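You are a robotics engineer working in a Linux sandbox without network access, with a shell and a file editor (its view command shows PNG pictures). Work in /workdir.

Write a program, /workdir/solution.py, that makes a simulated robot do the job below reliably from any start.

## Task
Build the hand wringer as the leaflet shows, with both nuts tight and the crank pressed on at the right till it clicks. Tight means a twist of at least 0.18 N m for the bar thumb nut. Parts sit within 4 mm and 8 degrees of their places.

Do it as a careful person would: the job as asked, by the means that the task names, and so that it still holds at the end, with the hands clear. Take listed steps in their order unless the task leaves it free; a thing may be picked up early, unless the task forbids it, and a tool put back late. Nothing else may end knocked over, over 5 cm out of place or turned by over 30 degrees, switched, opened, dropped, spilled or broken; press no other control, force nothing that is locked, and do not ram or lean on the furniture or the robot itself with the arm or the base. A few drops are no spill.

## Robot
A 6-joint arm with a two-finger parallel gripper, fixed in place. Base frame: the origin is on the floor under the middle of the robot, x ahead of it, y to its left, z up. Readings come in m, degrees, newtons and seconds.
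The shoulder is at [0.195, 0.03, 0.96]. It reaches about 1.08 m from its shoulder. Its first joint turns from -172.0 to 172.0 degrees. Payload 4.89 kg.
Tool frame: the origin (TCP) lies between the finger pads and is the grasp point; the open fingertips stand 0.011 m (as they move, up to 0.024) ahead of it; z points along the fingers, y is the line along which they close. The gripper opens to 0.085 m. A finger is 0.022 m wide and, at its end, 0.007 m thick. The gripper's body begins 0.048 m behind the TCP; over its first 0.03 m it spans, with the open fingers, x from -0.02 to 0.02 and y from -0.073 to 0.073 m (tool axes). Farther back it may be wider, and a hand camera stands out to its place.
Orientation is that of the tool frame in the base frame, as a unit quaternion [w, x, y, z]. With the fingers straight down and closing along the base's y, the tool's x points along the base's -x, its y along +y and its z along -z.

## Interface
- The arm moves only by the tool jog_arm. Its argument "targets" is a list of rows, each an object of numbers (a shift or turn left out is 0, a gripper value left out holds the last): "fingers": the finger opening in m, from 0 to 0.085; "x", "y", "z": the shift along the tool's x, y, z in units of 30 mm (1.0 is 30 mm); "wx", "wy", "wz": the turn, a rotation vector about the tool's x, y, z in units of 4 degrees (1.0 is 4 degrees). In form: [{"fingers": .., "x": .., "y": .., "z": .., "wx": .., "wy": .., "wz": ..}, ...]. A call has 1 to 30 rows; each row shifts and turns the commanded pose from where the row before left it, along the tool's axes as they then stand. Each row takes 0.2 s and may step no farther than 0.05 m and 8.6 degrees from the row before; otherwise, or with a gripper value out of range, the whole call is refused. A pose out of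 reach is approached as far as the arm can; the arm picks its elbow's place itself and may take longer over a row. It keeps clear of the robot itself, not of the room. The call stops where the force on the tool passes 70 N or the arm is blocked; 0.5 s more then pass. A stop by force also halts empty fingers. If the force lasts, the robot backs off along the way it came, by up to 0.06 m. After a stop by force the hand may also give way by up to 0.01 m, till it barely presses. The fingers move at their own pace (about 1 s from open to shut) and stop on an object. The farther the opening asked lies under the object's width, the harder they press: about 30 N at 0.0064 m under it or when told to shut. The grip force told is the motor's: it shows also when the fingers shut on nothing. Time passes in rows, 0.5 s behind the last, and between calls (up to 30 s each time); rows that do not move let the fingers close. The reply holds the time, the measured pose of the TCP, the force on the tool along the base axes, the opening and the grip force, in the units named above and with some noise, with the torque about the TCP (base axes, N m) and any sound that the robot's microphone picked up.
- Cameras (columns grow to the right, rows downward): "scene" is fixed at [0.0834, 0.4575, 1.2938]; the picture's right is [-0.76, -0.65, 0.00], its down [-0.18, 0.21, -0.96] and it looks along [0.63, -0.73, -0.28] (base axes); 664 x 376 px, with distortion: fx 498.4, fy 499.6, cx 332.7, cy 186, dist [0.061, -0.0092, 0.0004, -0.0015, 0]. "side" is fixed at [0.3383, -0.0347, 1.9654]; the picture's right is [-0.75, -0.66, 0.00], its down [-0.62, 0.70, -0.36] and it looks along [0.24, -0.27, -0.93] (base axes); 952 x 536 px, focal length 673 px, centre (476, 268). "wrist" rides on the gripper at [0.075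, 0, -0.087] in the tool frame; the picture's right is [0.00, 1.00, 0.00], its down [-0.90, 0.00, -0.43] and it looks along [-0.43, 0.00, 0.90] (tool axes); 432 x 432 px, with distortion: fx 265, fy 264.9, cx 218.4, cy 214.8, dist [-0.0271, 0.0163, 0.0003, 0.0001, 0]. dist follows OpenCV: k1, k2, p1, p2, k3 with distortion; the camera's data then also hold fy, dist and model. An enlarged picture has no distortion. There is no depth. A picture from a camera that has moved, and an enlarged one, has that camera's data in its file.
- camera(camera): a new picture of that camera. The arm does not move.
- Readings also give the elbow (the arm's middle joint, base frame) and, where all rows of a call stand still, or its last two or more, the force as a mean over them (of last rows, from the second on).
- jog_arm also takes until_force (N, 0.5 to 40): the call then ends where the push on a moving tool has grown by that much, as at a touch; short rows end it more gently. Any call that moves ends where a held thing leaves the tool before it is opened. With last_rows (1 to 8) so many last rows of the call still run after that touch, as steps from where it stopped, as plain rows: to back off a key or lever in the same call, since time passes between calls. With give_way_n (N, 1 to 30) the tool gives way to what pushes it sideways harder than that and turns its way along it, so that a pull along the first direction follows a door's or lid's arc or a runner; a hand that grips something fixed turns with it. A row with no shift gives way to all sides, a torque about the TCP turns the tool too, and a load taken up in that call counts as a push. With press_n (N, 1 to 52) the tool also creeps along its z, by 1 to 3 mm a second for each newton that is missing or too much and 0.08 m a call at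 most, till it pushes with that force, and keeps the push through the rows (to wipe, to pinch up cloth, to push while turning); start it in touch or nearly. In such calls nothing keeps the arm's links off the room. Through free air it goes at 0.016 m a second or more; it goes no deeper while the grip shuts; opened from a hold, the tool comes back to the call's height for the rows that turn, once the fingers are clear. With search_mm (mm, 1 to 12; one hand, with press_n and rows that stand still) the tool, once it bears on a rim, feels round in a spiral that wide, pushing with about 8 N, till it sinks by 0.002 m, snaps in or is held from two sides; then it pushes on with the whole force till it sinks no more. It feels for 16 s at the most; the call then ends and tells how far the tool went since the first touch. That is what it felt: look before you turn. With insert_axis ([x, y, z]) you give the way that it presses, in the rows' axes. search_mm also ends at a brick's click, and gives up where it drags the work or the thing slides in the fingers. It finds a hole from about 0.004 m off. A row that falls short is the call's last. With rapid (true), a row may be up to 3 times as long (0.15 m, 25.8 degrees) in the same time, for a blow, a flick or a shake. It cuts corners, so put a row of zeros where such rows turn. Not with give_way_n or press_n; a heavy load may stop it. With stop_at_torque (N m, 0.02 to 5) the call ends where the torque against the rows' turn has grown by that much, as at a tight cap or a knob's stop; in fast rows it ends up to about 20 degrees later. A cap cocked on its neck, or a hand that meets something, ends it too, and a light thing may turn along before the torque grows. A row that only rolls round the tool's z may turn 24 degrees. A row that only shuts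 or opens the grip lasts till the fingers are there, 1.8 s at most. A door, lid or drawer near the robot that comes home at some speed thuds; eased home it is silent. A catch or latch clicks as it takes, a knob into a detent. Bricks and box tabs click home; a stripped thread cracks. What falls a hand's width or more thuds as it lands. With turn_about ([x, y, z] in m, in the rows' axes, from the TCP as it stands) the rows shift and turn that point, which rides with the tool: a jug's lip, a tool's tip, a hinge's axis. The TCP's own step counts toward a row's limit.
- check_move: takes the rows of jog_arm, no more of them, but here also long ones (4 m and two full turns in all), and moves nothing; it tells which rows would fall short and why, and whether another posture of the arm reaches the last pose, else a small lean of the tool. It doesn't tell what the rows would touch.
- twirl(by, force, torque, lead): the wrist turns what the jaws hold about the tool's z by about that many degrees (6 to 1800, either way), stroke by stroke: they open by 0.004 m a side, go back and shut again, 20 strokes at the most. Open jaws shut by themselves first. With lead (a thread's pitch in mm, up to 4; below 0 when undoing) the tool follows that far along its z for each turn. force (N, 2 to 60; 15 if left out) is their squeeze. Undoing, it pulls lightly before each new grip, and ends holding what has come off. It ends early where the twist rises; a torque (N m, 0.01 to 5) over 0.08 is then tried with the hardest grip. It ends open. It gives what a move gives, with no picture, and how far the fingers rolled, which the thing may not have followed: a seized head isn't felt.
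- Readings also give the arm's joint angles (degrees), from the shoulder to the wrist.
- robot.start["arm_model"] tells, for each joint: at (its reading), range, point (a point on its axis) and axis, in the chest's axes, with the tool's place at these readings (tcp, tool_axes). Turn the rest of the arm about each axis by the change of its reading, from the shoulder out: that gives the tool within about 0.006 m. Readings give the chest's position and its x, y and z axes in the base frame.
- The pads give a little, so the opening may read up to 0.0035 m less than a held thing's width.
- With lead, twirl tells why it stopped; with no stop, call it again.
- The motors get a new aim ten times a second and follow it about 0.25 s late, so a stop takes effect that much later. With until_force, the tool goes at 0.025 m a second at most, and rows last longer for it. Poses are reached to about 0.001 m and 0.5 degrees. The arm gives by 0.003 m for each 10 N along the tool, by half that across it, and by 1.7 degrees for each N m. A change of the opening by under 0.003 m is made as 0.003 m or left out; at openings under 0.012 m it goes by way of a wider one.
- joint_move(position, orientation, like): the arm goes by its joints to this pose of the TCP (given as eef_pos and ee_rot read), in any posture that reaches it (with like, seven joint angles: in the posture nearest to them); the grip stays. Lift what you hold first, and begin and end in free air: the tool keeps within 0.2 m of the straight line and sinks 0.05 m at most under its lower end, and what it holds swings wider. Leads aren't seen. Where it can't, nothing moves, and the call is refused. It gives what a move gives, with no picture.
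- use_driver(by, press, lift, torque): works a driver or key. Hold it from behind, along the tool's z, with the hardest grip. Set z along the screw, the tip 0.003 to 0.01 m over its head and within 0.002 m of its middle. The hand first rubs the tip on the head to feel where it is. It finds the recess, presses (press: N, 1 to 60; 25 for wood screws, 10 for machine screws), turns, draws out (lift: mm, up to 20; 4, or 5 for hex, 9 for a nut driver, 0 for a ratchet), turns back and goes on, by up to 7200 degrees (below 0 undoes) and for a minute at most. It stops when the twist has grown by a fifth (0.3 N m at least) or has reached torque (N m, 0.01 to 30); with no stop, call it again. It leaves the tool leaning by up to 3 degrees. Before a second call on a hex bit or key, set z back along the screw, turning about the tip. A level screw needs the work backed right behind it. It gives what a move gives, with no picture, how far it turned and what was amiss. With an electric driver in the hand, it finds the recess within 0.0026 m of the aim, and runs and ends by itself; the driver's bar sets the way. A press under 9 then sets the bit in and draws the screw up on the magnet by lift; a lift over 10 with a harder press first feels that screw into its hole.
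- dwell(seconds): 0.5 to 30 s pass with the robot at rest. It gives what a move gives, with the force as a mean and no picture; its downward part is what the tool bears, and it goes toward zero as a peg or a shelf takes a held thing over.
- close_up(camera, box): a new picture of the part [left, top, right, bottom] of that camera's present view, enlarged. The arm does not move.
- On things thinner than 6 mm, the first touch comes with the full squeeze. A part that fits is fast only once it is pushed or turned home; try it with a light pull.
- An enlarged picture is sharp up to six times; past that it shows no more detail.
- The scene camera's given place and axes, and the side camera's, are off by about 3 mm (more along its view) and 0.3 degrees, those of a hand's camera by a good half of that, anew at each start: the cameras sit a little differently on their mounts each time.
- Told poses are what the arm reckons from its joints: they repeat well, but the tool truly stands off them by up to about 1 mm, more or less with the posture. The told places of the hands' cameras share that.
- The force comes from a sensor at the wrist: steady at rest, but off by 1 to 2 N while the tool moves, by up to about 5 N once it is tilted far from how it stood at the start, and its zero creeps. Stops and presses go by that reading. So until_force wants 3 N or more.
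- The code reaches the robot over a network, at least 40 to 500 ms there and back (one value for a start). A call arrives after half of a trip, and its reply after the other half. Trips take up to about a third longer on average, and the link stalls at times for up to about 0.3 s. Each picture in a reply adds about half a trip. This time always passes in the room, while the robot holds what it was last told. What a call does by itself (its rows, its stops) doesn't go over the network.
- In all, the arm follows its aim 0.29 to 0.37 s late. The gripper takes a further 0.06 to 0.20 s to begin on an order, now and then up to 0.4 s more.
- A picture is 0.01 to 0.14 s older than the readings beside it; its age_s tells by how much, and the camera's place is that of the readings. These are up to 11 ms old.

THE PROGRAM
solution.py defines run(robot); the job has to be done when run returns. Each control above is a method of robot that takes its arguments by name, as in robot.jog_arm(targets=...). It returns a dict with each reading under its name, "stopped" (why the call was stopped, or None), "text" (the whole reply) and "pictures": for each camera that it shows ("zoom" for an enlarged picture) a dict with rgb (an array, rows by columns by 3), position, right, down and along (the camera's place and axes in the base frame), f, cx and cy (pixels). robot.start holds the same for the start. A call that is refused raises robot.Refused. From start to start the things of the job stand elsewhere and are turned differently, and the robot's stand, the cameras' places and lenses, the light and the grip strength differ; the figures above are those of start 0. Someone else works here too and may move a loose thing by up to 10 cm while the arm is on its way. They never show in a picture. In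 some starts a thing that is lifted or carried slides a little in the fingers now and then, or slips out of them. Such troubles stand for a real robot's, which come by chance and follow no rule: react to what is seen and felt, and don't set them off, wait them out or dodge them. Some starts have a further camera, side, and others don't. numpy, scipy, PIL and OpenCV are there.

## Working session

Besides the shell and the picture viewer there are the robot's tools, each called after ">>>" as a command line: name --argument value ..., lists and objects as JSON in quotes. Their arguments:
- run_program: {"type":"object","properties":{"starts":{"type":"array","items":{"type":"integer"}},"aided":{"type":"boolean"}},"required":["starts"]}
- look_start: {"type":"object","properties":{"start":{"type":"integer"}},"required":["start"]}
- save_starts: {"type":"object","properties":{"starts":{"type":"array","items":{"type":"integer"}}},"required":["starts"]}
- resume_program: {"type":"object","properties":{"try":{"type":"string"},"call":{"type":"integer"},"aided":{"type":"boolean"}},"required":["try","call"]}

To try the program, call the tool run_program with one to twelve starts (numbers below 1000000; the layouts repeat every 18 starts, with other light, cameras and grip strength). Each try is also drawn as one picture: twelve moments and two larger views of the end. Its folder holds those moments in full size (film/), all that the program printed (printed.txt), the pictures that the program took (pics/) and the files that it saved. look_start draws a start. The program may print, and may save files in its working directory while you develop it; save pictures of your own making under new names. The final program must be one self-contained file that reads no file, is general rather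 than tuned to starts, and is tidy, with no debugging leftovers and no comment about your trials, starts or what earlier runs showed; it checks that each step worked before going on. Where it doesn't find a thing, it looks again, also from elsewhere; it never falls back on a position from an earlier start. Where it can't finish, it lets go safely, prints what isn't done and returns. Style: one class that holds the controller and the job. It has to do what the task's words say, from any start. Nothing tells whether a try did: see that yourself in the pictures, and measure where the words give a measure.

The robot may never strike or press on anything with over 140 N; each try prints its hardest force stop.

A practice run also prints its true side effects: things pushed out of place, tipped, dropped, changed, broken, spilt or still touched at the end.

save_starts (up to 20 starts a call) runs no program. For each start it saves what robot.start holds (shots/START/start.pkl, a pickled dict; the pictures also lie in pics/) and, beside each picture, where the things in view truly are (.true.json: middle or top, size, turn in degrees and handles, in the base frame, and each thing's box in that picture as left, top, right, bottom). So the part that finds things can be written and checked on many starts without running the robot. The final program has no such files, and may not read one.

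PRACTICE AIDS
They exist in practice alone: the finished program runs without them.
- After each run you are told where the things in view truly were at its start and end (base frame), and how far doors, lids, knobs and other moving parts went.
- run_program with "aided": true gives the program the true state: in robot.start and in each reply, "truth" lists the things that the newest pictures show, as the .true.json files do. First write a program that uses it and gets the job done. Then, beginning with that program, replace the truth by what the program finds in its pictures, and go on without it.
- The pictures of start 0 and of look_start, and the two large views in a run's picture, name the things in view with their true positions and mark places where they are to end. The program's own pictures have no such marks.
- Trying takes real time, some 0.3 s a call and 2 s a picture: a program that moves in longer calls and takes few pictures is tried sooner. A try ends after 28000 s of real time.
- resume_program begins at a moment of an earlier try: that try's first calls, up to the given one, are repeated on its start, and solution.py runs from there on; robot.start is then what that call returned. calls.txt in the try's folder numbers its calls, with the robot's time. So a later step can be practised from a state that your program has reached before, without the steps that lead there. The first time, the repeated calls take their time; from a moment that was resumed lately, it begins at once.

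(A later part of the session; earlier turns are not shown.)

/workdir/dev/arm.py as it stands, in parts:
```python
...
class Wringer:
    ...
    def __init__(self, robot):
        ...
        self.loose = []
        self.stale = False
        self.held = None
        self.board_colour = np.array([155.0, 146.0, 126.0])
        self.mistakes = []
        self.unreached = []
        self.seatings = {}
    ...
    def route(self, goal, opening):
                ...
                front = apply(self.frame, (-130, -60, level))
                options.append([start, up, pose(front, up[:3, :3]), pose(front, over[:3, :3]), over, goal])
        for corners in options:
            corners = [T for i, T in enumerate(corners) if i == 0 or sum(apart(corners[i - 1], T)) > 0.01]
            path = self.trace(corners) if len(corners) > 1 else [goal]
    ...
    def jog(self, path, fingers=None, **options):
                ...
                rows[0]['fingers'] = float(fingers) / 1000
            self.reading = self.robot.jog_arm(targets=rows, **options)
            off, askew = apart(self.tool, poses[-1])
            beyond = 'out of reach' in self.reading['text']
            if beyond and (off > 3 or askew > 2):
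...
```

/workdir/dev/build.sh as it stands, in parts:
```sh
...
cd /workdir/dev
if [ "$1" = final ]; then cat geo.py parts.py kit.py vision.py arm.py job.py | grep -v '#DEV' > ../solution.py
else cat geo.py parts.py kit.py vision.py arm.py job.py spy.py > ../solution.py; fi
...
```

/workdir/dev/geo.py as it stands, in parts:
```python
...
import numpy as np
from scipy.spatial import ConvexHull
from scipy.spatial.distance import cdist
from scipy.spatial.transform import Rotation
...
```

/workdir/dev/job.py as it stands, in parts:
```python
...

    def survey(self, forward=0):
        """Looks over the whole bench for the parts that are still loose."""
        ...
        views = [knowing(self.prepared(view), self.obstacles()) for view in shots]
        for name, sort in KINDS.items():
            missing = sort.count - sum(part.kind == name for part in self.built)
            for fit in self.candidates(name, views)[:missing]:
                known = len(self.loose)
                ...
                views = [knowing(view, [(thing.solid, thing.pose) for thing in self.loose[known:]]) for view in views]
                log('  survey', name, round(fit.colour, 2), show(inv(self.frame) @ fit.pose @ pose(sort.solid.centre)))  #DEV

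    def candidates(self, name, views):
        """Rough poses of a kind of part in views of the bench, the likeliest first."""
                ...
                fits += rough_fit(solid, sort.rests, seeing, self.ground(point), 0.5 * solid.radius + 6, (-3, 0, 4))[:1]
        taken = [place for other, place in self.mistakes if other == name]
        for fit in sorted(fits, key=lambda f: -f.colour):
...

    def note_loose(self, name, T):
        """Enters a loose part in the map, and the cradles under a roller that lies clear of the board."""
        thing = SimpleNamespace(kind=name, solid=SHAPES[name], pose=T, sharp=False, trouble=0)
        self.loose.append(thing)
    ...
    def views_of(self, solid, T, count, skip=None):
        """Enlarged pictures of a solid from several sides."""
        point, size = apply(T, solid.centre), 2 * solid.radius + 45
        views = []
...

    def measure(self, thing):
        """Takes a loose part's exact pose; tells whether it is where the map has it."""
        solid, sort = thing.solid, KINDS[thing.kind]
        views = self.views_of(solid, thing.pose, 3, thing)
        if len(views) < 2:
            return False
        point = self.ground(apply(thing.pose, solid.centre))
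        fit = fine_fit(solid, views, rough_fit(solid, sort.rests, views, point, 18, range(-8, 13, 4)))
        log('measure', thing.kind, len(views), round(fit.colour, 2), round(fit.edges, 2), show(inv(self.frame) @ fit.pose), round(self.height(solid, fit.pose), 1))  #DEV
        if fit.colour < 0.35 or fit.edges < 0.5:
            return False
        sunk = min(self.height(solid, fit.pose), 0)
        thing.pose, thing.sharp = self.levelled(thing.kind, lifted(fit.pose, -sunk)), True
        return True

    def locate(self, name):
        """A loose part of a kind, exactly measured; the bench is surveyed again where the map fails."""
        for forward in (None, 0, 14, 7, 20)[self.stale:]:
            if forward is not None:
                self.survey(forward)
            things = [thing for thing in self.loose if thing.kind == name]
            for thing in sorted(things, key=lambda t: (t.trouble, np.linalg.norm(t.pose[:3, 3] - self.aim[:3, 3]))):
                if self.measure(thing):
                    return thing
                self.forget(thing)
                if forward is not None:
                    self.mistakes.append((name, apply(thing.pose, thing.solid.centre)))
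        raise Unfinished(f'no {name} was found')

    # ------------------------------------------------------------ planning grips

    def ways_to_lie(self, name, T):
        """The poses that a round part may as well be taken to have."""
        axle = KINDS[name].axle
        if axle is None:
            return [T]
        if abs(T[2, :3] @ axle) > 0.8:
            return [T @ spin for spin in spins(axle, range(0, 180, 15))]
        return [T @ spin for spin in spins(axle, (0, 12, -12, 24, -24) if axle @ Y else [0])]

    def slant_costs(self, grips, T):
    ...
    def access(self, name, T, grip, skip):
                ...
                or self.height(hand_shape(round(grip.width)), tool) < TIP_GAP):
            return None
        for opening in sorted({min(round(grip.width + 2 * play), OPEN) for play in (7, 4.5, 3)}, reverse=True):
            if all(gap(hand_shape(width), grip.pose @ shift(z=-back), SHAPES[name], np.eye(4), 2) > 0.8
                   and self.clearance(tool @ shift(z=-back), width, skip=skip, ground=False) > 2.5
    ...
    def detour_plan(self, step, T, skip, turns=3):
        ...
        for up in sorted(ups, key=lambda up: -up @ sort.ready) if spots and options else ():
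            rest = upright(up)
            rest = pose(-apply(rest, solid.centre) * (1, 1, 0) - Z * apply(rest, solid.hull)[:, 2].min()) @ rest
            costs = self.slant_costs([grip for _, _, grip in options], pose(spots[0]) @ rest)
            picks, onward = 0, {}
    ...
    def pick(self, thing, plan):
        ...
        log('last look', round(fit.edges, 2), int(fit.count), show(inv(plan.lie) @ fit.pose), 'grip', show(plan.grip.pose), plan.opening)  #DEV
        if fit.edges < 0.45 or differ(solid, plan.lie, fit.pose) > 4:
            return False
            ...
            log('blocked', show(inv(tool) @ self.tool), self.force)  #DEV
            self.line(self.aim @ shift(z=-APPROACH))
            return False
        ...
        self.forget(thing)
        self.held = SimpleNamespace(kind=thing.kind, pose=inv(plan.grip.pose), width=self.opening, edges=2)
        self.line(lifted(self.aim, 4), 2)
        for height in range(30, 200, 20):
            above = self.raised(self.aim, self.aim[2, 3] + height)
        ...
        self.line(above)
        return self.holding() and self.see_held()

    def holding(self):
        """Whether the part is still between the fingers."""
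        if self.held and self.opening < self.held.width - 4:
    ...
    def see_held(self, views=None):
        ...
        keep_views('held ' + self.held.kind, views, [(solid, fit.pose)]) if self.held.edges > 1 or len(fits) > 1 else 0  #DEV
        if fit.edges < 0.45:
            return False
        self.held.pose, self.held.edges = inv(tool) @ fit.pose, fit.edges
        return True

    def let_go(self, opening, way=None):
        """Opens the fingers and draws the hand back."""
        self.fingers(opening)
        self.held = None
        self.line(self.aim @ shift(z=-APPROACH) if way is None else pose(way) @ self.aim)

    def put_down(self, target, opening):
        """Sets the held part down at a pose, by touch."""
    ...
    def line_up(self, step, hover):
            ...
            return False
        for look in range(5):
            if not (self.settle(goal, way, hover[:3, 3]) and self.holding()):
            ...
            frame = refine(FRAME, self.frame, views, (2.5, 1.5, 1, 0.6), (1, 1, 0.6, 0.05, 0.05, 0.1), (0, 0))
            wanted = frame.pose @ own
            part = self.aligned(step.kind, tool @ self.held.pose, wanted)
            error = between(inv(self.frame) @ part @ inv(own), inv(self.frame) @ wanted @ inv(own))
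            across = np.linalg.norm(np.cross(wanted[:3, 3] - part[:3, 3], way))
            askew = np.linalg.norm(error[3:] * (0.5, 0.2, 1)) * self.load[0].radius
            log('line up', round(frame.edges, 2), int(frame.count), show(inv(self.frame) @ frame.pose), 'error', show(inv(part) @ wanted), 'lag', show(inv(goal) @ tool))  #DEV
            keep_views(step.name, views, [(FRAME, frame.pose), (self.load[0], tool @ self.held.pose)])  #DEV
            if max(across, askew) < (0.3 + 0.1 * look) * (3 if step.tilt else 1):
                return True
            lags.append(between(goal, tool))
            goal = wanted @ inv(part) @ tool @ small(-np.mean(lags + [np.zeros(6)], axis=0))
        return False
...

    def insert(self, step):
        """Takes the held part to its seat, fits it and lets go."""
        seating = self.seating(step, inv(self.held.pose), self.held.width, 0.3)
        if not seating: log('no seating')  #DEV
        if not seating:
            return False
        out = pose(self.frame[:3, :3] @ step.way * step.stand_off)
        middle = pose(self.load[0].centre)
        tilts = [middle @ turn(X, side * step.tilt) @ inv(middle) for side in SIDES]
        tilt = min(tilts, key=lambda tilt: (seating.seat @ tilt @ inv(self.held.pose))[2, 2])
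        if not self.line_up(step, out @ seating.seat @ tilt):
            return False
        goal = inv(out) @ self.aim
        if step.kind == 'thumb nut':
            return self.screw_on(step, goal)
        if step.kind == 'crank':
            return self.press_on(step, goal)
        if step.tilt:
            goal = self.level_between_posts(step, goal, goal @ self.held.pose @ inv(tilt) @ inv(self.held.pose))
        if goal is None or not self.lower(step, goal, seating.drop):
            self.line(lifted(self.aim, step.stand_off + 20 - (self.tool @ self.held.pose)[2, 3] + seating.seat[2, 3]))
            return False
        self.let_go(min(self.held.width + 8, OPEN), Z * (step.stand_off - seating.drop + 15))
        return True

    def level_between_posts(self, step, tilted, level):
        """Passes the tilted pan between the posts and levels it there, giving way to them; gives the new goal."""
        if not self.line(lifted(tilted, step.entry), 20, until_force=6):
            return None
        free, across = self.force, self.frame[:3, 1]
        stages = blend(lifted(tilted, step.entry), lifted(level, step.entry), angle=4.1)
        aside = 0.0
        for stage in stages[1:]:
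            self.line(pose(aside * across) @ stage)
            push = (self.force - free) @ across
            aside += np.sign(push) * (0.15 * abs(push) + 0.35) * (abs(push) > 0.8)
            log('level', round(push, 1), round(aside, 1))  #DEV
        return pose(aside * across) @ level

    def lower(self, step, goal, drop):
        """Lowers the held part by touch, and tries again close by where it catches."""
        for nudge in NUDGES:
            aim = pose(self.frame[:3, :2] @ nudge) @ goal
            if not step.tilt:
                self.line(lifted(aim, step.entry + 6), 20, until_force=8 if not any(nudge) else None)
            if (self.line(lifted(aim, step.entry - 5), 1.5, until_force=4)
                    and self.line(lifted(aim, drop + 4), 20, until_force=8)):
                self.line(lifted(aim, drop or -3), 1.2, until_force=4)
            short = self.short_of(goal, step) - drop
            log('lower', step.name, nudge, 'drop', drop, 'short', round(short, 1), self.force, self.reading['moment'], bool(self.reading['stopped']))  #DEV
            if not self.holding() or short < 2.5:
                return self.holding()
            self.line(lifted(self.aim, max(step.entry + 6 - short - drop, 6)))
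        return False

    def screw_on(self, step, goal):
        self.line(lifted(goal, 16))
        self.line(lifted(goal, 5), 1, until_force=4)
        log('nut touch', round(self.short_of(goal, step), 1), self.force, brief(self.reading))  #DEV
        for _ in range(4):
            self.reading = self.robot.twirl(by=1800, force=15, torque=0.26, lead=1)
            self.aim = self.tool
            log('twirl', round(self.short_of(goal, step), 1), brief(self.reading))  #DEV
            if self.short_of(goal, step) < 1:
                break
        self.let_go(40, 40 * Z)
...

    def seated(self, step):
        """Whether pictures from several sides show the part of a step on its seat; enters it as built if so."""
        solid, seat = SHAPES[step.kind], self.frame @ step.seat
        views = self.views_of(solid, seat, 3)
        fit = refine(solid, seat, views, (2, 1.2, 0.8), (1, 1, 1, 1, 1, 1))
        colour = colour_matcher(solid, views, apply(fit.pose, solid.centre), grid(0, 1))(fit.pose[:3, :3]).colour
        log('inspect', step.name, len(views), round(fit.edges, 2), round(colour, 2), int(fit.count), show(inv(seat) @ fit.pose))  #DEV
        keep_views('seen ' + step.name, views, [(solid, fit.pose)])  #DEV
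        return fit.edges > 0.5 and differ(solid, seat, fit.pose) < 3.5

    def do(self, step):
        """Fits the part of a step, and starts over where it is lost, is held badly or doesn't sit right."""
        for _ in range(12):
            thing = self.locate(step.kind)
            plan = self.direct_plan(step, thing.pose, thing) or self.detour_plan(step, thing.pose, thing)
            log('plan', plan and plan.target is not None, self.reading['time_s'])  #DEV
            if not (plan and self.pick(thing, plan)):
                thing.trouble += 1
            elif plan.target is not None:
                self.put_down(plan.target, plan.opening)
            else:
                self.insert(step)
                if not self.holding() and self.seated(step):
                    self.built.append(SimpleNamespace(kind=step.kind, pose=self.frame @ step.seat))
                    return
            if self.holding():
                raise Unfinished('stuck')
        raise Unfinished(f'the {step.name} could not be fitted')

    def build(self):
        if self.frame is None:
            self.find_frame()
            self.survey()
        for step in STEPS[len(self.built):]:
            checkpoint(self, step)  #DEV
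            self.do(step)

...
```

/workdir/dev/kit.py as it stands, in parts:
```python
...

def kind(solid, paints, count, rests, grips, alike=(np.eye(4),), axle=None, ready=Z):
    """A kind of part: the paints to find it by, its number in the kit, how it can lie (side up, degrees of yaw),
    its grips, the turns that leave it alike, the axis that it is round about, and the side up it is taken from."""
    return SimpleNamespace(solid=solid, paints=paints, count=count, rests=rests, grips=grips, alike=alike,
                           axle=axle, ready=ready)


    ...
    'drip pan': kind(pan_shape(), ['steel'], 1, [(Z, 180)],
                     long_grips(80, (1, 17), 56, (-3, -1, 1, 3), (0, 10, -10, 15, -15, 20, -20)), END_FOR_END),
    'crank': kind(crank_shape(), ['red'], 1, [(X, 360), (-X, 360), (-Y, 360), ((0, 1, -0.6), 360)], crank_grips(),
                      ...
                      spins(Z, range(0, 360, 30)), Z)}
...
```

View /workdir/my/a.png

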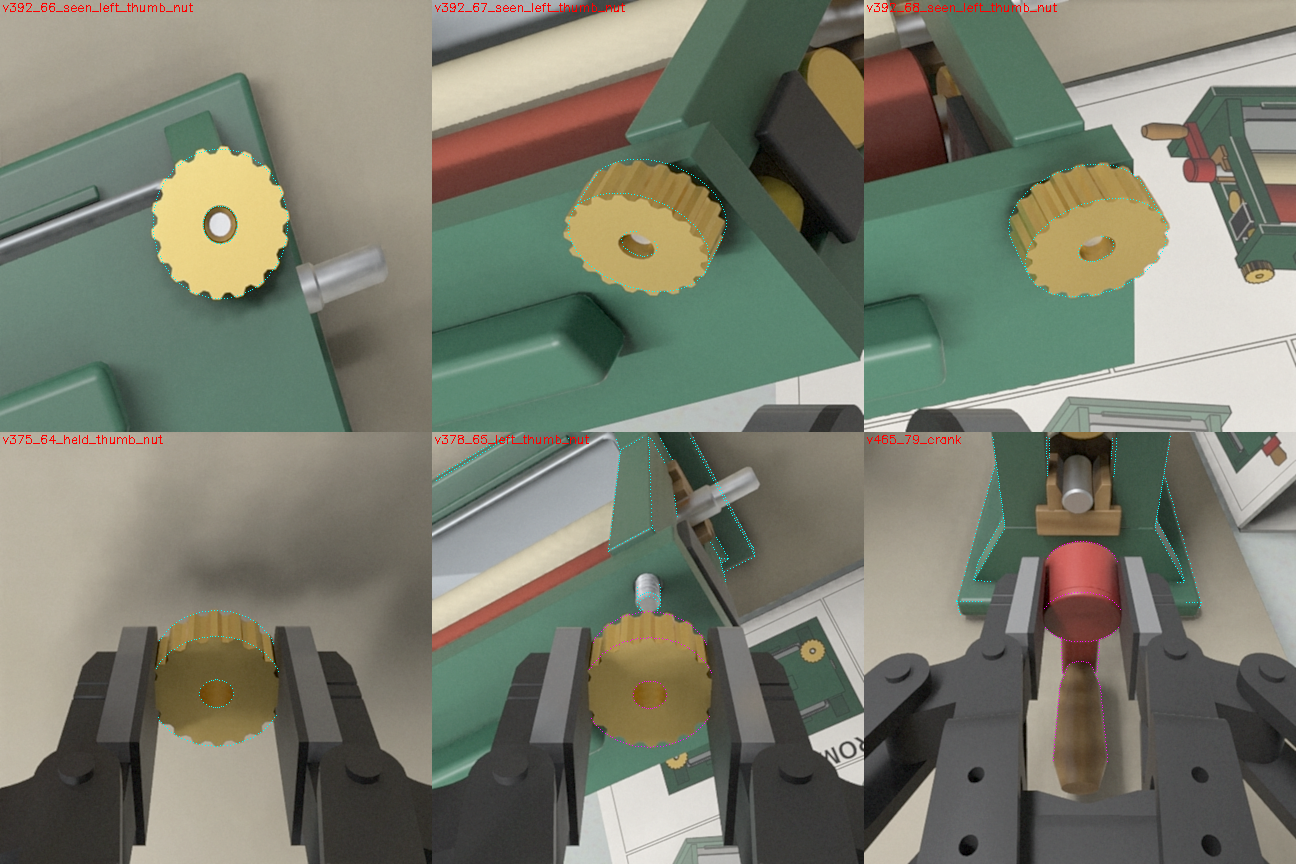

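```bash
cd /workdir/dev; python - <<'E'
s=open('kit.py').read()
s=s.replace('''def kind(solid, paints, count, rests, grips, alike=(np.eye(4),), axle=None, ready=Z):
    """A kind of part: the paints to find it by, its number in the kit, how it can lie (side up, degrees of yaw),
    its grips, the turns that leave it alike, the axis that it is round about, and the side up it is taken from."""
    return SimpleNamespace(solid=solid, paints=paints, count=count, rests=rests, grips=grips, alike=alike,
                           axle=axle, ready=ready)
''','''def kind(solid, paints, count, rests, grips, alike=(np.eye(4),), axle=None, ready=Z, crisp=0.5):
    """A kind of part: the paints to find it by, its number in the kit, how it can lie (side up, degrees of yaw),
    its grips, the turns that leave it alike, the axis that it is round about, the side up that it is taken from,
    and the least share of its edges that a picture of it shows."""
    return SimpleNamespace(solid=solid, paints=paints, count=count, rests=rests, grips=grips, alike=alike,
                           axle=axle, ready=ready, crisp=crisp)
''')
s=s.replace("spins(Z, range(0, 360, 30)), Z)}","spins(Z, range(0, 360, 30)), Z, crisp=0.4)}")
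s=s.replace("(0, 10, -10, 15, -15, 20, -20)), END_FOR_END),","(0, 10, -10, 15, -15, 20, -20)), END_FOR_END, crisp=0.45),")
s=s.replace("CRADLES = ","SHAFT_END = shape(SHAPES['drive roller'].pieces[-1:])\nCRADLES = ")
s=s.replace("171.8), 11.4, 34)","172.6), 10.6, 33)")
open('kit.py','w').write(s)

s=open('vision.py').read()
s=s.replace('''            tint = colour_matcher(solid, views, apply(result.pose, solid.centre), grid(0, 1))(result.pose[:3, :3])
''','''            tint = colours_at(solid, result.pose, views)
''')
s=s.replace('''def differ(''','''def colours_at(solid, T, views):
    return colour_matcher(solid, views, apply(T, solid.centre), grid(0, 1))(T[:3, :3])


def differ(''')
s=s.replace('''def blobs(''','''def evidence(solid, T, views):
    """How well the edges and colours of some views bear out a solid close to a pose."""
    fit = refine(solid, T, views, (1.5, 0.8), (0.7, 0.7, 0.7, 0.5, 0.5, 0.5))
    return fit.edges + colours_at(solid, fit.pose, views).colour


def hot_spots(views, paints, points, radius):
    """The points in space, best first, that most of the views show in some paints."""
    total = np.zeros(len(points))
    for view in views:
        seen = apply(inv(view.eye), points)
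        blur = 0.35 * radius * view.f / view.shrink / np.median(seen[:, 2])
        paint = np.clip(np.max([view.paints[name] for name in paints], axis=0), 0, 1)
        u, v = ((project(view, seen) + 0.5) / view.shrink - 0.5).T
        total += np.sqrt(map_coordinates(cv2.GaussianBlur(paint, (0, 0), blur), (v, u), order=1) + 0.01)
    return scattered(points[np.argsort(-total)[:1500]], radius)


def blobs(''')
open('vision.py','w').write(s)
s=open('geo.py').read()
s=s.replace("from scipy.spatial import ConvexHull\n","from scipy.ndimage import map_coordinates\nfrom scipy.spatial import ConvexHull\n")
open('geo.py','w').write(s)

s=open('arm.py').read()
s=s.replace("""                options.append([start, up, pose(front, up[:3, :3]), pose(front, over[:3, :3]), over, goal])
""","""                options.append([start, up, pose(front, up[:3, :3]), pose(front, over[:3, :3]), over, goal])
                options.append([start, up, pose(front) @ DOWN, over, goal])
""")
s=s.replace("        self.mistakes = []\n","")
s=s.replace("""            self.reading = self.robot.jog_arm(targets=rows, **options)
""","""            self.reading = self.robot.jog_arm(targets=rows, **options)
            self.heard += self.reading.get('heard', '')
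""")
s=s.replace("""        self.stale = False
""","""        self.stale = False
        self.heard = ''
""")
open('arm.py','w').write(s)

s=open('job.py').read()
def swap(first,last,new):
    global s
    a=s.index("    def "+first+"("); b=s.index("    def "+last+"(")
    s=s[:a]+new+s[b:]
s=s.replace("def survey(self, forward=0):","def survey(self, forward=0, mistakes=()):")
s=s.replace("for fit in self.candidates(name, views)[:missing]:","for fit in self.candidates(name, views, mistakes)[:missing]:")
s=s.replace("def candidates(self, name, views):","def candidates(self, name, views, mistakes):")
s=s.replace("taken = [place for other, place in self.mistakes if other == name]","taken = [apply(thing.pose, solid.centre) for thing in mistakes if thing.kind == name]")
s=s.replace("point, size = apply(T, solid.centre), 2 * solid.radius + 45","point, size = apply(T, solid.centre), 2.15 * solid.radius + 42")
s=s.replace("    def note_loose(",'''    def search_frame(self, name, mistakes):
        """Looks in, on and behind the frame for a part that has fallen there."""
        sort, solid = KINDS[name], SHAPES[name]
        point, views = apply(self.frame, (0, 0, 70)), []
        for station in self.stations(apply(self.frame, (0, 0, 185)), 200, 6):
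            if self.travel(station, OPEN):
                views.append(knowing(self.look(point, 380), self.obstacles()))
        if len(views) < 2:
            return
        points = np.array(list(product(range(-100, 140, 6), range(-180, 181, 6), range(6, 195, 6))), float)
        rests = sort.rests + tuple((apply(turn(X, tilt), Z), 360) for tilt in (-45, -30, -15, 15, 30, 45))
        fits = []
        for spot in hot_spots(views, sort.paints, apply(self.frame, points), solid.radius)[:3]:
            rough = rough_fit(solid, rests, views, spot - 0.6 * min(solid.high - solid.low) * Z,
                              0.4 * solid.radius + 3, range(-12, 13, 4))
            if all(differ(solid, rough[0].pose, thing.pose) > 8 for thing in mistakes):
                fits.append(rough[0])
        log('frame search', name, len(views), [(round(float(f.colour), 2), show(inv(self.frame) @ f.pose)) for f in fits])  #DEV
        keep_views('search ' + name, views, [(solid, f.pose) for f in fits])  #DEV
        fit = max(fits, key=lambda f: f.score, default=None)
        if fit and fit.colour > 0.05:
            self.note_loose(name, fit.pose)

    def note_loose(''')
swap('measure','ways_to_lie','''    def measure(self, thing):
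        """Takes a loose part's exact pose; tells whether it is where the map has it."""
        solid, sort = thing.solid, KINDS[thing.kind]
        views = self.views_of(solid, thing.pose, 3, thing)
        if len(views) < 2:
            return False
        under = np.r_[apply(thing.pose, solid.centre)[:2], apply(thing.pose, solid.hull)[:, 2].min()]
        rests = sort.rests + (((thing.pose[2, :3], 360),) if self.askew(thing) else ())
        fit = fine_fit(solid, views, rough_fit(solid, rests, views, under, 0.15 * solid.radius + 15, range(-12, 13, 4)))
        if thing.kind == 'drive roller':
            log('shaft', [round(evidence(SHAFT_END, fit.pose @ spin, views), 2) for spin in END_FOR_END])  #DEV
            ends = max((fit.pose @ spin for spin in END_FOR_END), key=lambda T: evidence(SHAFT_END, T, views))
            fit.pose = refine(solid, ends, views, (2, 1.3, 0.8)).pose
        log('measure', thing.kind, len(views), round(fit.colour, 2), round(fit.edges, 2), show(inv(self.frame) @ fit.pose), round(self.height(solid, fit.pose), 1))  #DEV
        keep_views('measure ' + thing.kind, views, [(solid, fit.pose)]) if fit.edges < sort.crisp + 0.15 or fit.colour < 0.5 or thing.kind == 'drive roller' else 0  #DEV
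        if fit.colour < 0.25 or fit.edges < sort.crisp:
            return False
        thing.pose = self.levelled(thing.kind, lifted(fit.pose, -min(self.height(solid, fit.pose), 0)))
        return True

    @staticmethod
    def askew(thing):
        """Whether a part lies in none of the ways that it would on a flat top."""
        return all(abs(unit(np.array(up, float)) @ thing.pose[2, :3]) < 0.98 for up, _ in KINDS[thing.kind].rests)

    def locate(self, name):
        """A loose part of a kind, exactly measured; the bench and the frame are searched where the map fails."""
        mistakes = []
        for search in ('map', 0, 'frame', 14, 'frame', 7, 20)[self.stale:]:
            if search == 'frame':
                self.search_frame(name, mistakes)
            elif search != 'map':
                self.survey(search, mistakes)
            things = [thing for thing in self.loose if thing.kind == name]
            for thing in sorted(things, key=lambda t: (t.trouble, np.linalg.norm(t.pose[:3, 3] - self.aim[:3, 3]))):
                if self.measure(thing):
                    return thing
                self.forget(thing)
                if search != 'map':
                    mistakes.append(thing)
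        raise Unfinished(f'no {name} was found')

    # ------------------------------------------------------------ planning grips

''')
s=s.replace("pose=T, sharp=False, trouble=0)","pose=T, trouble=0)")
s=s.replace("""if fit.edges < 0.45 or differ(solid, plan.lie""","""if fit.edges < KINDS[thing.kind].crisp - 0.05 or differ(solid, plan.lie""")
s=s.replace("""        if fit.edges < 0.45:
            return False
        self.held.pose""","""        if fit.edges < KINDS[self.held.kind].crisp - 0.05:
            return False
        self.held.pose""")
s=s.replace("width=self.opening, edges=2)\n        self.line(lifted(self.aim, 4), 2)\n","""width=self.opening, edges=2,
                                    origin=plan.lie)
        if not self.line(lifted(self.aim, 8), 2, until_force=18):
            self.let_go(plan.opening)
            return False
""")
s=s.replace('''        self.fingers(opening)
        self.held = None
''','''        self.holding()
        self.held = None
        self.fingers(opening)
''')
swap('put_down','line_up','''    def put_down(self, target):
        """Sets the held part down at a pose, by touch."""
        name, tool = self.held.kind, target @ inv(self.held.pose)
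        if not (self.travel(lifted(tool, 25)) and self.holding()):
            return False
        self.line(lifted(tool, 6), until_force=8)
        self.line(lifted(self.aim, -14), 1, until_force=3)
        log('put down', show(inv(tool) @ self.tool), self.force)  #DEV
        self.note_loose(name, self.tool @ self.held.pose)
        self.let_go(self.held.width + 9)
        return True

    def set_aside(self):
        """Puts the held part back where it came from, or else on any free spot."""
        solid = self.load[0]
        rest = resting(solid, self.held.origin[2, :3])
        targets = [pose(spot) @ turn(Z, yaw) @ rest for spot in self.free_spots(solid, None) for yaw in range(0, 360, 30)]
        for target in [self.held.origin] + sorted(targets, key=lambda T: self.strain(T @ inv(self.held.pose)))[:12]:
            if self.holding():
                self.put_down(target)

    # ------------------------------------------------------------ fitting the parts

''')
s=s.replace('''            rest = upright(up)
            rest = pose(-apply(rest, solid.centre) * (1, 1, 0) - Z * apply(rest, solid.hull)[:, 2].min()) @ rest
''','''            rest = resting(solid, up)
''')
s=s.replace("""            wanted = frame.pose @ own
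""","""            wanted = frame.pose @ own
            if step.kind == 'crank':
                shaft = frame.pose @ SEATS['drive roller']
                bare = [SimpleNamespace(**dict(vars(view), hiders=view.hiders[:1] + view.hiders[-1:])) for view in views]
                seen = refine(SHAFT_END, shaft, bare, (2, 1.2, 0.7), (0.8, 1.2, 0.2, 0.1, 0.1, 0.1), (0, 0))
                log('shaft', round(seen.edges, 2), int(seen.count), show(inv(shaft) @ seen.pose))  #DEV
                wanted = pose(apply(seen.pose, SHAFT_END.centre) - apply(shaft, SHAFT_END.centre)) @ wanted
""")
s=s.replace("if max(across, askew) < (0.3 + 0.1 * look) * (3 if step.tilt else 1):","if max(across, askew) < step.play * (1 + 0.1 * look + 0.08 * look ** 2):")
s=s.replace("for look in range(5):","for look in range(6):")
s=s.replace("np.mean(lags + [np.zeros(6)], axis=0)","np.mean(2 * lags + [np.zeros(6)], axis=0)")
swap('insert','level_between_posts','''    def insert(self, step):
        """Takes the held part to its seat, fits it and lets go; the part stays in the hand where that fails."""
        seating = self.seating(step, inv(self.held.pose), self.held.width, 0.3)
        if not seating: log('no seating')  #DEV
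        if not seating:
            return False
        out = pose(self.frame[:3, :3] @ step.way * step.stand_off)
        middle = pose(self.load[0].centre)
        tilts = [middle @ turn(X, side * step.tilt) @ inv(middle) for side in SIDES]
        tilt = min(tilts, key=lambda tilt: (seating.seat @ tilt @ inv(self.held.pose))[2, 2])
        if not self.line_up(step, out @ seating.seat @ tilt):
            return False
        goal = inv(out) @ self.aim
        if step.kind == 'thumb nut':
            return self.screw_on(step, goal)
        if step.kind == 'crank':
            return self.press_on(step, goal)
        if step.tilt:
            goal = self.level_between_posts(step, goal, goal @ self.held.pose @ inv(tilt) @ inv(self.held.pose))
        lowered = self.lower(step, goal, seating.drop)
        if lowered:
            self.holding()
            opening, self.held = self.opening + 8, None
            self.fingers(opening)
        self.line(lifted(self.aim, step.stand_off + 15 - self.short_of(goal, step)))
        return lowered

''')
swap('level_between_posts','seated','''    def level_between_posts(self, step, tilted, level):
        """Passes the tilted pan between the posts and levels it there, giving way to them; gives the new goal."""
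        if not self.line(lifted(tilted, step.entry), 20, until_force=6):
            return tilted
        free, across = self.force, self.frame[:3, 1]
        stages = blend(lifted(tilted, step.entry), lifted(level, step.entry), angle=4.1)
        aside = 0.0
        for stage in stages[1:]:
            self.line(pose(aside * across) @ stage)
            push = (self.force - free) @ across
            aside += np.sign(push) * (0.15 * abs(push) + 0.35) * (abs(push) > 0.8)
        log('level', round(push, 1), round(aside, 1))  #DEV
        return pose(aside * across) @ level

    def lower(self, step, goal, drop):
        """Lowers the held part by touch, and tries again close by where it catches."""
        above = step.entry + 6
        for nudge in NUDGES:
            aim = pose(self.frame[:3, :2] @ nudge) @ goal
            for height, pace, force in ((step.entry + 6, 20, 8), (step.entry - 5, 1.5, 4), (drop + 4, 20, 8),
                                        (drop or -5, 1.2, 4)):
                if height <= min(above, self.short_of(goal, step) + 3):
                    if not self.line(lifted(aim, height), pace, until_force=force):
                        break
            short = self.short_of(goal, step)
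            log('lower', step.name, nudge, 'drop', drop, 'short', round(short - drop, 1), self.force, self.reading['moment'], bool(self.reading['stopped']))  #DEV
            if not self.holding() or short - drop < 7:
                return True
            above = short + 6
            self.line(lifted(self.aim, 6))
            self.line(lifted(aim, above))
        return False

    def nut_rise(self, step):
        """How far above its seat a nut stands on its stud, as seen between the open fingers; None if it is gone."""
        solid, seat = SHAPES[step.kind], self.frame @ step.seat
        views = [knowing(self.look(seat[:3, 3], 75), self.obstacles())]
        fits = [refine(solid, lifted(seat, rise), views, (2, 1.2, 0.8), (0.6, 0.6, 2, 1, 1, 0.1), (0, 0))
                for rise in (0, 3, 6, 9, 12)]
        fit = max(fits, key=lambda f: f.edges)
        log('nut', round(fit.edges, 2), show(inv(seat) @ fit.pose))  #DEV
        return fit.pose[2, 3] - seat[2, 3] if fit.edges > KINDS[step.kind].crisp - 0.05 else None

    def twirl(self, by):
        """Turns the nut between the jaws; tells whether it came tight."""
        self.reading = self.robot.twirl(by=by, force=15, torque=NUT_TORQUE, lead=float(np.sign(by)))
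        self.aim = self.tool
        log('twirl', brief(self.reading))  #DEV
        return 'torque' in (self.reading['stopped'] or '')

    def screw_on(self, step, goal):
        """Sets the held nut on its stud and spins it down till it is tight."""
        self.line(lifted(goal, step.entry + 6), until_force=6)
        self.line(lifted(goal, 3), 1, until_force=4)
        log('nut touch', round(self.short_of(goal, step), 1), self.force)  #DEV
        if not self.holding():
            return False
        self.held = None
        tight = self.twirl(700)
        for _ in range(7):
            rise = self.nut_rise(step)
            if rise is None or tight and rise < 3:
                break
            if tight:
                self.twirl(-300)
                self.fingers(38)
            roll = between(goal, self.aim)[5]
            self.line(lifted(goal, 3.5) @ turn(Z, np.degrees(roll)), until_force=8)
            tight = self.twirl(1000)
        self.let_go(42, 40 * Z)
        return tight

    def press_on(self, step, goal):
        """Feels the held crank onto the shaft and pushes it till it clicks."""
        way = self.frame[:3, :3] @ step.way
        for nudge in NUDGES:
            aim = pose(self.frame[:3, ::2][:, :2] @ nudge) @ goal
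            self.line(pose(way * (step.entry + 4)) @ aim)
            self.line(pose(way * -3) @ aim, 1.5, until_force=6)
            log('crank touch', round(self.short_of(goal, step), 1), brief(self.reading))  #DEV
            if not self.holding() or self.short_of(goal, step) < step.entry - 6:
                break
            self.line(pose(way * 6) @ self.aim)
        self.heard = ''
        for _ in range(14):
            self.line(pose(way * -2.5) @ self.aim)
            log('crank push', round(self.short_of(goal, step), 1), brief(self.reading))  #DEV
            if 'click' in self.heard or self.force @ way > 55:
                break
        self.line(self.tool)
        self.let_go(40)
        return 'click' in self.heard

''')
swap('seated','build','''    def seated(self, step):
        """Whether pictures from several sides show the part of a step on its seat."""
        solid, seat = SHAPES[step.kind], self.frame @ step.seat
        views = self.views_of(solid, seat, 3)
        fit = refine(solid, seat, views, (2, 1.2, 0.8), (1, 1, 1, 1, 1, 1))
        log('inspect', step.name, len(views), round(fit.edges, 2), round(colours_at(solid, fit.pose, views).colour, 2), int(fit.count), show(inv(seat) @ fit.pose))  #DEV
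        keep_views('seen ' + step.name, views, [(solid, fit.pose)])  #DEV
        if step.kind == 'drive roller':
            right, wrong = (evidence(SHAFT_END, fit.pose @ spin, views) for spin in END_FOR_END)
            log('shaft', round(right, 2), round(wrong, 2))  #DEV
            if right < wrong:
                return False
        return fit.edges > KINDS[step.kind].crisp and differ(solid, seat, fit.pose) < 3.5

    def do(self, step):
        """Fits the part of a step, and starts over where it is lost, is held badly or doesn't sit right."""
        for _ in range(14):
            thing = self.locate(step.kind)
            plan = self.direct_plan(step, thing.pose, thing) or self.detour_plan(step, thing.pose, thing)
            log('plan', plan and plan.target is not None, self.reading['time_s'])  #DEV
            if not (plan and self.pick(thing, plan)):
                thing.trouble += 1
            elif plan.target is not None:
                self.put_down(plan.target)
            else:
                fitted = self.insert(step) or self.holding() and self.insert(step)
                if fitted and self.seated(step):
                    self.built.append(SimpleNamespace(kind=step.kind, pose=self.frame @ step.seat))
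                    return
            if self.holding():
                self.set_aside()
            if self.holding():
                break
        raise Unfinished(f'the {step.name} could not be fitted')

''')
open('job.py','w').write(s)

s=open('vision.py').read()
s=s.replace('''def edge_terms(''','''def resting(solid, up):
    """The pose of a solid that stands over the origin with a side up."""
    T = upright(up)
    return pose(-apply(T, solid.centre) * (1, 1, 0) - Z * apply(T, solid.hull)[:, 2].min()) @ T


def edge_terms(''')
open('vision.py','w').write(s)
s=open('kit.py').read()
s=s.replace("paints=paints, count=count, rests=rests,","paints=paints, count=count, rests=tuple(rests),")
a=s.index("def step(")
s=s[:a]+'''def step(name, kind, seat, entry, stand_off, play, way=Z, drop=0, tilt=0):
    """A step of the leaflet: the part's seat in the frame, how far out of it the part first meets its guide and is
    lined up, how closely, the way out, how far it may slide down by itself, and its tilt to pass between the posts."""
    return SimpleNamespace(name=name, kind=kind, seat=seat, entry=entry, stand_off=stand_off, play=play, way=way,
                           drop=drop, tilt=tilt)


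HANDS = ('left', 1), ('right', -1)
STEPS = ([step('drip pan', 'drip pan', shift(z=15), 98, 178, 0.9, tilt=24)]
         + [step(f'{hand} bearing block', 'bearing block', shift(0, 90 * s, 49.6), 105.4, 112, 0.35, drop=24)
            for hand, s in HANDS]
         + [step('drive roller', 'drive roller', shift(z=69.5), 26, 100, 0.6),
            step('pressure roller', 'pressure roller', shift(z=107.5), 60, 68, 0.6)]
         + [step(f'{hand} pressure block', 'pressure block', shift(0, 90 * s, 119.9), 35, 42, 0.35) for hand, s in HANDS]
         + [step('top bar', 'top bar', shift(z=155), 21.4, 30, 0.45)]
         + [step(f'{hand} thumb nut', 'thumb nut', shift(-23 * s, 90 * s, 172.6), 10.6, 33, 0.35) for hand, s in HANDS]
         + [step('crank', 'crank', shift(0, -109.5, 69.5), 18.3, 30, 0.3, -Y)])
SEATS = {step.name: step.seat for step in STEPS}
NUT_TORQUE = 0.28
NUDGES = (0, 0), (0, 0.7), (0, -0.7), (0.9, 0), (-0.9, 0), (0, 1.5), (0, -1.5), (1, 1), (-1, -1), (1, -1), (-1, 1)
'''
open('kit.py','w').write(s)
E
./build.sh
```

```text
ok 1.7 {'pressure roller': 120, 'drive roller': 120, 'top bar': 384, 'drip pan': 420, 'crank': 5536, 'pressure block': 3772, 'bearing block': 3764, 'thumb nut': 3960}
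```

```bash
cd /workdir/dev; python - <<'E'
s=open('job.py').read()
def rep(a,b):
    global s
    assert s.count(a)==1,(s.count(a),a); s=s.replace(a,b)
rep("""        if step.tilt:
            goal = self.level_between_posts(step, goal, goal @ self.held.pose @ inv(tilt) @ inv(self.held.pose))
        lowered = self.lower(step, goal, seating.drop)
""","""        level = self.level_between_posts(step, goal, inv(tilt)) if step.tilt else goal
        lowered = level is not None and self.lower(step, level, seating.drop)
""")
rep("def level_between_posts(self, step, tilted, level):","def level_between_posts(self, step, tilted, righting):")
rep("""            return tilted
        free, across""","""            return None
        level = tilted @ self.held.pose @ righting @ inv(self.held.pose)
        free, across""")
rep("self.frame[:3, ::2][:, :2] @ nudge","self.frame[:3, (0, 2)] @ nudge")
rep("lifted(goal, 3.5) @ turn","lifted(goal, 6) @ turn")
rep("        self.let_go(42, 40 * Z)\n","        self.line(lifted(self.aim, 40))\n")
rep("self.let_go(self.held.width + 9)","self.let_go(self.held.width + 7)")
rep("def let_go(self, opening, way=None):","def let_go(self, opening):")
rep("self.line(self.aim @ shift(z=-APPROACH) if way is None else pose(way) @ self.aim)","self.line(self.aim @ shift(z=-APPROACH))")
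rep("""            missing = sort.count - sum(part.kind == name for part in self.built)
            for fit in self.candidates(name, views, mistakes)[:missing]:""","""            for fit in self.candidates(name, views, mistakes)[:self.missing(name)]:""")
rep("                self.note_loose(name, fit.pose)\n                views","                self.note_loose(name, fit.pose).sure = fit.colour > 0.4\n                views")
rep("        for name, sort in KINDS.items():\n","        for name in KINDS:\n")
rep("fit.pose @ pose(sort.solid.centre)","fit.pose @ pose(SHAPES[name].centre)")
rep("    def candidates(","""    def missing(self, name):
        return KINDS[name].count - sum(part.kind == name for part in self.built)

    def candidates(""")
rep("pose=T, trouble=0)","pose=T, sure=True, trouble=0)")
rep("""        point, views = apply(self.frame, (0, 0, 70)), []
""","""        point, views = apply(self.frame, (0, 0, 70)), []
        self.loose = [thing for thing in self.loose if thing.kind != name or thing.sure]
""")
rep("""            self.note_loose(name, fit.pose)

    def note_loose""","""            self.note_loose(name, fit.pose).trouble = -1

    def note_loose""")
rep("""            for thing in sorted(things, key""","""            if search in ('map', 0) and sum(thing.sure for thing in things) < self.missing(name):
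                continue
            for thing in sorted(things, key""")
rep("""        thing.pose = self.levelled(thing.kind, lifted(fit.pose, -min(self.height(solid, fit.pose), 0)))
""","""        thing.pose = self.levelled(thing.kind, lifted(fit.pose, -min(self.height(solid, fit.pose), 0)))
        thing.sure = True
""")
open('job.py','w').write(s)
s=open('spy.py').read()
s=s.replace("**t) for t in d['loose']]","**dict(dict(sure=True),**t)) for t in d['loose']]")
open('spy.py','w').write(s)
E
./build.sh
```

```text
ok 1.6 {'pressure roller': 120, 'drive roller': 120, 'top bar': 384, 'drip pan': 420, 'crank': 5536, 'pressure block': 3772, 'bearing block': 3764, 'thumb nut': 3960}
```

>>> run_program --starts '[42,43,45,46]'

```text
start 42: the program ran to its end; ended at 2341 s after 938 calls; force stops 0; side effects: none; picture: runs/014_start42/film.png
truly, at the start (base frame, m): drip pan middle [0.427, -0.205, 0.901], turned -87.0 degrees; bearing block middle [0.35, -0.035, 0.905], turned 155.0 degrees; pressure block middle [0.53, -0.04, 0.909], turned -95.0 degrees; bearing block middle [0.45, -0.04, 0.905], turned 6.0 degrees; pressure block middle [0.6, -0.04, 0.909], turned -5.0 degrees; drive roller middle [0.49, 0.12, 0.915], turned -90.0 degrees; pressure roller middle [0.49, 0.04, 0.915], turned -90.0 degrees; top bar middle [0.463, -0.626, 0.905], turned 165.0 degrees; bar thumb nut middle [0.473, -0.475, 0.899], turned -144.0 degrees; bar thumb nut middle [0.631, -0.55, 0.899], turned 45.0 degrees; wringer crank middle [0.382, -0.393, 0.903], turned 56.0 degrees; hand wringer leaflet middle [0.75, -0.02, 1.013], turned -90.0 degrees; wringer frame middle [0.55, -0.2, 0.98], turned -90.0 degrees; hand wringer work board middle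 [0.49, -0.23, 0.896], turned -90.0 degrees
truly, at the end (base frame, m): drip pan middle [0.55, -0.197, 0.916], turned -90.0 degrees; bearing block middle [0.55, -0.286, 0.955], turned 90.0 degrees; pressure block middle [0.55, -0.107, 1.029], turned -90.0 degrees; bearing block middle [0.55, -0.105, 0.955], turned 90.0 degrees; pressure block middle [0.549, -0.286, 1.029], turned 90.0 degrees; drive roller middle [0.551, -0.206, 0.962], turned 180.0 degrees; pressure roller middle [0.55, -0.196, 0.999], turned 180.0 degrees; top bar middle [0.55, -0.196, 1.06], turned 90.0 degrees; bar thumb nut middle [0.527, -0.106, 1.065], turned 104.0 degrees; bar thumb nut middle [0.573, -0.286, 1.065], turned 80.0 degrees; wringer crank middle [0.551, -0.33, 0.94], turned -90.0 degrees; wringer frame middle [0.55, -0.196, 0.98], turned -90.0 degrees; hand wringer work board middle [0.49, -0.229, 0.896], turned -90.0 degrees; counter zero key middle [0.892, -0.438, 0.913], slid to -0.0 (shut 0.0, open 0.003); token counter switch middle [0.885, -0.473, 0.909], turned to -0.0 degrees (shut 0.0, open 40.0); hand wringer leaflet middle [0.75, -0.02, 1.013], turned -90.0 degrees
truly, parts that move: counter zero key slides from 0 (shut) to 3 (open) mm: -0 at the start, -0 to -0 on the way, -0 at the end; token counter switch turns from 0 (shut) to 40 (open) degrees: -0 at the start, -0 to -0 on the way, -0 at the end; ticket printer switch turns from 0 (shut) to 40 (open) degrees: 40 at the start, 40 to 40 on the way, 40 at the end; token counter weighing pan slides from -2 (shut) to 24 (open) mm: 0 at the start, 0 to 0 on the way, 0 at the end; print key slides from 0 (shut) to 3 (open) mm: -0 at the start, -0 to -0 on the way, -0 at the end
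Not done: the crank could not be fitted

start 43: the program ran to its end; ended at 521 s after 310 calls; force stops 0; side effects: none; picture: runs/014_start43/film.png
truly, at the start (base frame, m): drip pan middle [0.427, -0.261, 0.901], turned -85.0 degrees; bearing block middle [0.42, -0.132, 0.905], turned -70.0 degrees; pressure block middle [0.566, -0.089, 0.909], turned 31.0 degrees; bearing block middle [0.491, -0.073, 0.905], turned -51.0 degrees; pressure block middle [0.632, -0.09, 0.909], turned 86.0 degrees; drive roller middle [0.54, 0.07, 0.915], turned -90.0 degrees; pressure roller middle [0.54, -0.01, 0.915], turned -90.0 degrees; top bar middle [0.533, -0.675, 0.905], turned -76.0 degrees; bar thumb nut middle [0.534, -0.512, 0.899], turned 33.0 degrees; bar thumb nut middle [0.673, -0.58, 0.899], turned -118.0 degrees; wringer crank middle [0.422, -0.439, 0.903], turned -45.0 degrees; wringer frame middle [0.6, -0.25, 0.98], turned -90.0 degrees; hand wringer leaflet middle [0.8, -0.07, 1.013], turned -90.0 degrees; hand wringer work board middle [0.54, -0.28, 0.896], turned -90.0 degrees
truly, at the end (base frame, m): drip pan middle [0.6, -0.249, 0.916], turned -90.0 degrees; bearing block middle [0.6, -0.16, 0.955], turned -90.0 degrees; pressure block middle [0.6, -0.16, 1.028], turned 90.0 degrees; bearing block middle [0.601, -0.34, 0.955], turned -90.0 degrees; pressure block middle [0.632, -0.09, 0.909], turned 86.0 degrees; drive roller middle [0.601, -0.262, 0.962], turned -180.0 degrees; pressure roller middle [0.6, -0.25, 0.999], turned 180.0 degrees; top bar middle [0.533, -0.675, 0.905], turned -76.0 degrees; bar thumb nut middle [0.534, -0.512, 0.899], turned 33.0 degrees; bar thumb nut middle [0.673, -0.58, 0.899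], turned -118.0 degrees; wringer crank middle [0.422, -0.439, 0.903], turned -45.0 degrees; wringer frame middle [0.6, -0.25, 0.98], turned -90.0 degrees; hand wringer work board middle [0.54, -0.28, 0.896], turned -90.0 degrees; hand wringer leaflet middle [0.8, -0.07, 1.013], turned -90.0 degrees
truly, parts that move: counter zero key slides from 0 (shut) to 3 (open) mm: -0 at the start, -0 to -0 on the way, -0 at the end; token counter switch turns from 0 (shut) to 40 (open) degrees: -0 at the start, -0 to -0 on the way, -0 at the end; clothes peg jaw turns from 0 (shut) to 16 (open) degrees: -0 at the start, -0 to -0 on the way, -0 at the end; moisture meter switch turns from 0 (shut) to 40 (open) degrees: -0 at the start, -0 to -0 on the way, -0 at the end
Not done: the right pressure block could not be fitted

start 45: the program ran to its end; ended at 2627 s after 952 calls; force stops 0; side effects: none; picture: runs/014_start45/film.png
truly, at the start (base frame, m): drip pan middle [0.387, -0.369, 0.901], turned 128.0 degrees; bearing block middle [0.358, -0.182, 0.905], turned 37.0 degrees; pressure block middle [0.53, -0.14, 0.909], turned -95.0 degrees; bearing block middle [0.478, -0.123, 0.905], turned 130.0 degrees; pressure block middle [0.592, -0.148, 0.909], turned -37.0 degrees; drive roller middle [0.49, 0.02, 0.915], turned -90.0 degrees; pressure roller middle [0.49, -0.06, 0.915], turned -90.0 degrees; top bar middle [0.454, -0.668, 0.905], turned 180.0 degrees; bar thumb nut middle [0.532, -0.605, 0.899], turned 178.0 degrees; bar thumb nut middle [0.631, -0.605, 0.899], turned 151.0 degrees; wringer crank middle [0.513, -0.54, 0.903], turned 6.0 degrees; wringer frame middle [0.55, -0.3, 0.98], turned -90.0 degrees; hand wringer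 work board middle [0.49, -0.33, 0.896], turned -90.0 degrees; hand wringer leaflet middle [0.75, -0.12, 1.013], turned -90.0 degrees; order card middle [0.85, -0.313, 1.421], turned -174.0 degrees
truly, at the end (base frame, m): drip pan middle [0.55, -0.297, 0.916], turned 90.0 degrees; bearing block middle [0.55, -0.206, 0.955], turned 90.0 degrees; pressure block middle [0.549, -0.386, 1.029], turned -90.0 degrees; bearing block middle [0.55, -0.386, 0.955], turned 90.0 degrees; pressure block middle [0.55, -0.207, 1.029], turned 90.0 degrees; drive roller middle [0.55, -0.307, 0.962], turned -180.0 degrees; pressure roller middle [0.55, -0.296, 0.999], turned 179.0 degrees; top bar middle [0.549, -0.296, 1.06], turned 90.0 degrees; bar thumb nut middle [0.527, -0.206, 1.065], turned 41.0 degrees; bar thumb nut middle [0.572, -0.387, 1.065], turned 155.0 degrees; wringer crank middle [0.55, -0.43, 0.94], turned -91.0 degrees; wringer frame middle [0.55, -0.296, 0.98], turned -90.0 degrees; hand wringer work board middle [0.49, -0.329, 0.896], turned -90.0 degrees; counter zero key middle [0.892, -0.538, 0.913], slid to -0.0 (shut 0.0, open 0.003); token counter switch middle [0.885, -0.573, 0.909], turned to -0.0 degrees (shut 0.0, open 40.0); hand wringer leaflet middle [0.75, -0.12, 1.013], turned -90.0 degrees
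truly, parts that move: counter zero key slides from 0 (shut) to 3 (open) mm: -0 at the start, -0 to -0 on the way, -0 at the end; clothes peg jaw turns from 0 (shut) to 16 (open) degrees: -0 at the start, -0 to -0 on the way, -0 at the end; token counter switch turns from 0 (shut) to 40 (open) degrees: -0 at the start, -0 to -0 on the way, -0 at the end; ticket printer switch turns from 0 (shut) to 40 (open) degrees: 40 at the start, 40 to 40 on the way, 40 at the end; print key slides from 0 (shut) to 3 (open) mm: -0 at the start, -0 to -0 on the way, -0 at the end; token counter weighing pan slides from -2 (shut) to 24 (open) mm: 0 at the start, 0 to 0 on the way, 0 at the end
Not done: the crank could not be fitted

start 46: the program ran to its end; ended at 1628 s after 728 calls; force stops 0; side effects: none; picture: runs/014_start46/film.png
truly, at the start (base frame, m): drip pan middle [0.409, -0.38, 0.901], turned 87.0 degrees; bearing block middle [0.392, -0.215, 0.905], turned -61.0 degrees; pressure block middle [0.58, -0.19, 0.909], turned -95.0 degrees; bearing block middle [0.522, -0.182, 0.905], turned 126.0 degrees; pressure block middle [0.65, -0.19, 0.909], turned -5.0 degrees; drive roller middle [0.54, -0.03, 0.915], turned -90.0 degrees; pressure roller middle [0.54, -0.11, 0.915], turned -90.0 degrees; top bar middle [0.464, -0.774, 0.905], turned -96.0 degrees; bar thumb nut middle [0.568, -0.613, 0.899], turned -13.0 degrees; bar thumb nut middle [0.662, -0.755, 0.899], turned -124.0 degrees; wringer crank middle [0.48, -0.555, 0.903], turned 46.0 degrees; wringer frame middle [0.6, -0.35, 0.98], turned -90.0 degrees; hand wringer leaflet middle [0.8, -0.17, 1.013], turned -90.0 degrees; hand wringer work board middle [0.54, -0.38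, 0.896], turned -90.0 degrees
truly, at the end (base frame, m): drip pan middle [0.595, -0.345, 0.916], turned 88.0 degrees; bearing block middle [0.6, -0.257, 0.955], turned -92.0 degrees; pressure block middle [0.599, -0.256, 1.028], turned -92.0 degrees; bearing block middle [0.592, -0.437, 0.955], turned 88.0 degrees; pressure block middle [0.592, -0.437, 1.028], turned 88.0 degrees; drive roller middle [0.595, -0.36, 0.962], turned 177.0 degrees; pressure roller middle [0.595, -0.348, 0.999], turned 178.0 degrees; top bar middle [0.596, -0.347, 1.06], turned -92.0 degrees; bar thumb nut middle [0.576, -0.255, 1.065], turned -141.0 degrees; bar thumb nut middle [0.615, -0.437, 1.065], turned -114.0 degrees; wringer crank middle [0.589, -0.483, 0.939], turned 177.0 degrees; hand wringer work board middle [0.54, -0.379, 0.896], turned -90.0 degrees; wringer frame middle [0.596, -0.346, 0.98], turned -92.0 degrees; token counter switch middle [0.935, -0.623, 0.909], turned to -0.0 degrees (shut 0.0, open 40.0); counter zero key middle [0.942, -0.588, 0.913], slid to -0.0 (shut 0.0, open 0.003); wash card middle [0.68, -0.93, 0.881], turned -175.0 degrees
truly, parts that move: counter zero key slides from 0 (shut) to 3 (open) mm: -0 at the start, -0 to -0 on the way, -0 at the end; token counter switch turns from 0 (shut) to 40 (open) degrees: -0 at the start, -0 to -0 on the way, -0 at the end; moisture meter switch turns from 0 (shut) to 40 (open) degrees: -0 at the start, -0 to -0 on the way, -0 at the end; token counter weighing pan slides from -2 (shut) to 24 (open) mm: 0 at the start, 0 to 0 on the way, 0 at the end; ticket printer switch turns from 0 (shut) to 40 (open) degrees: 40 at the start, 40 to 40 on the way, 40 at the end
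Not done: the crank could not be fitted
```

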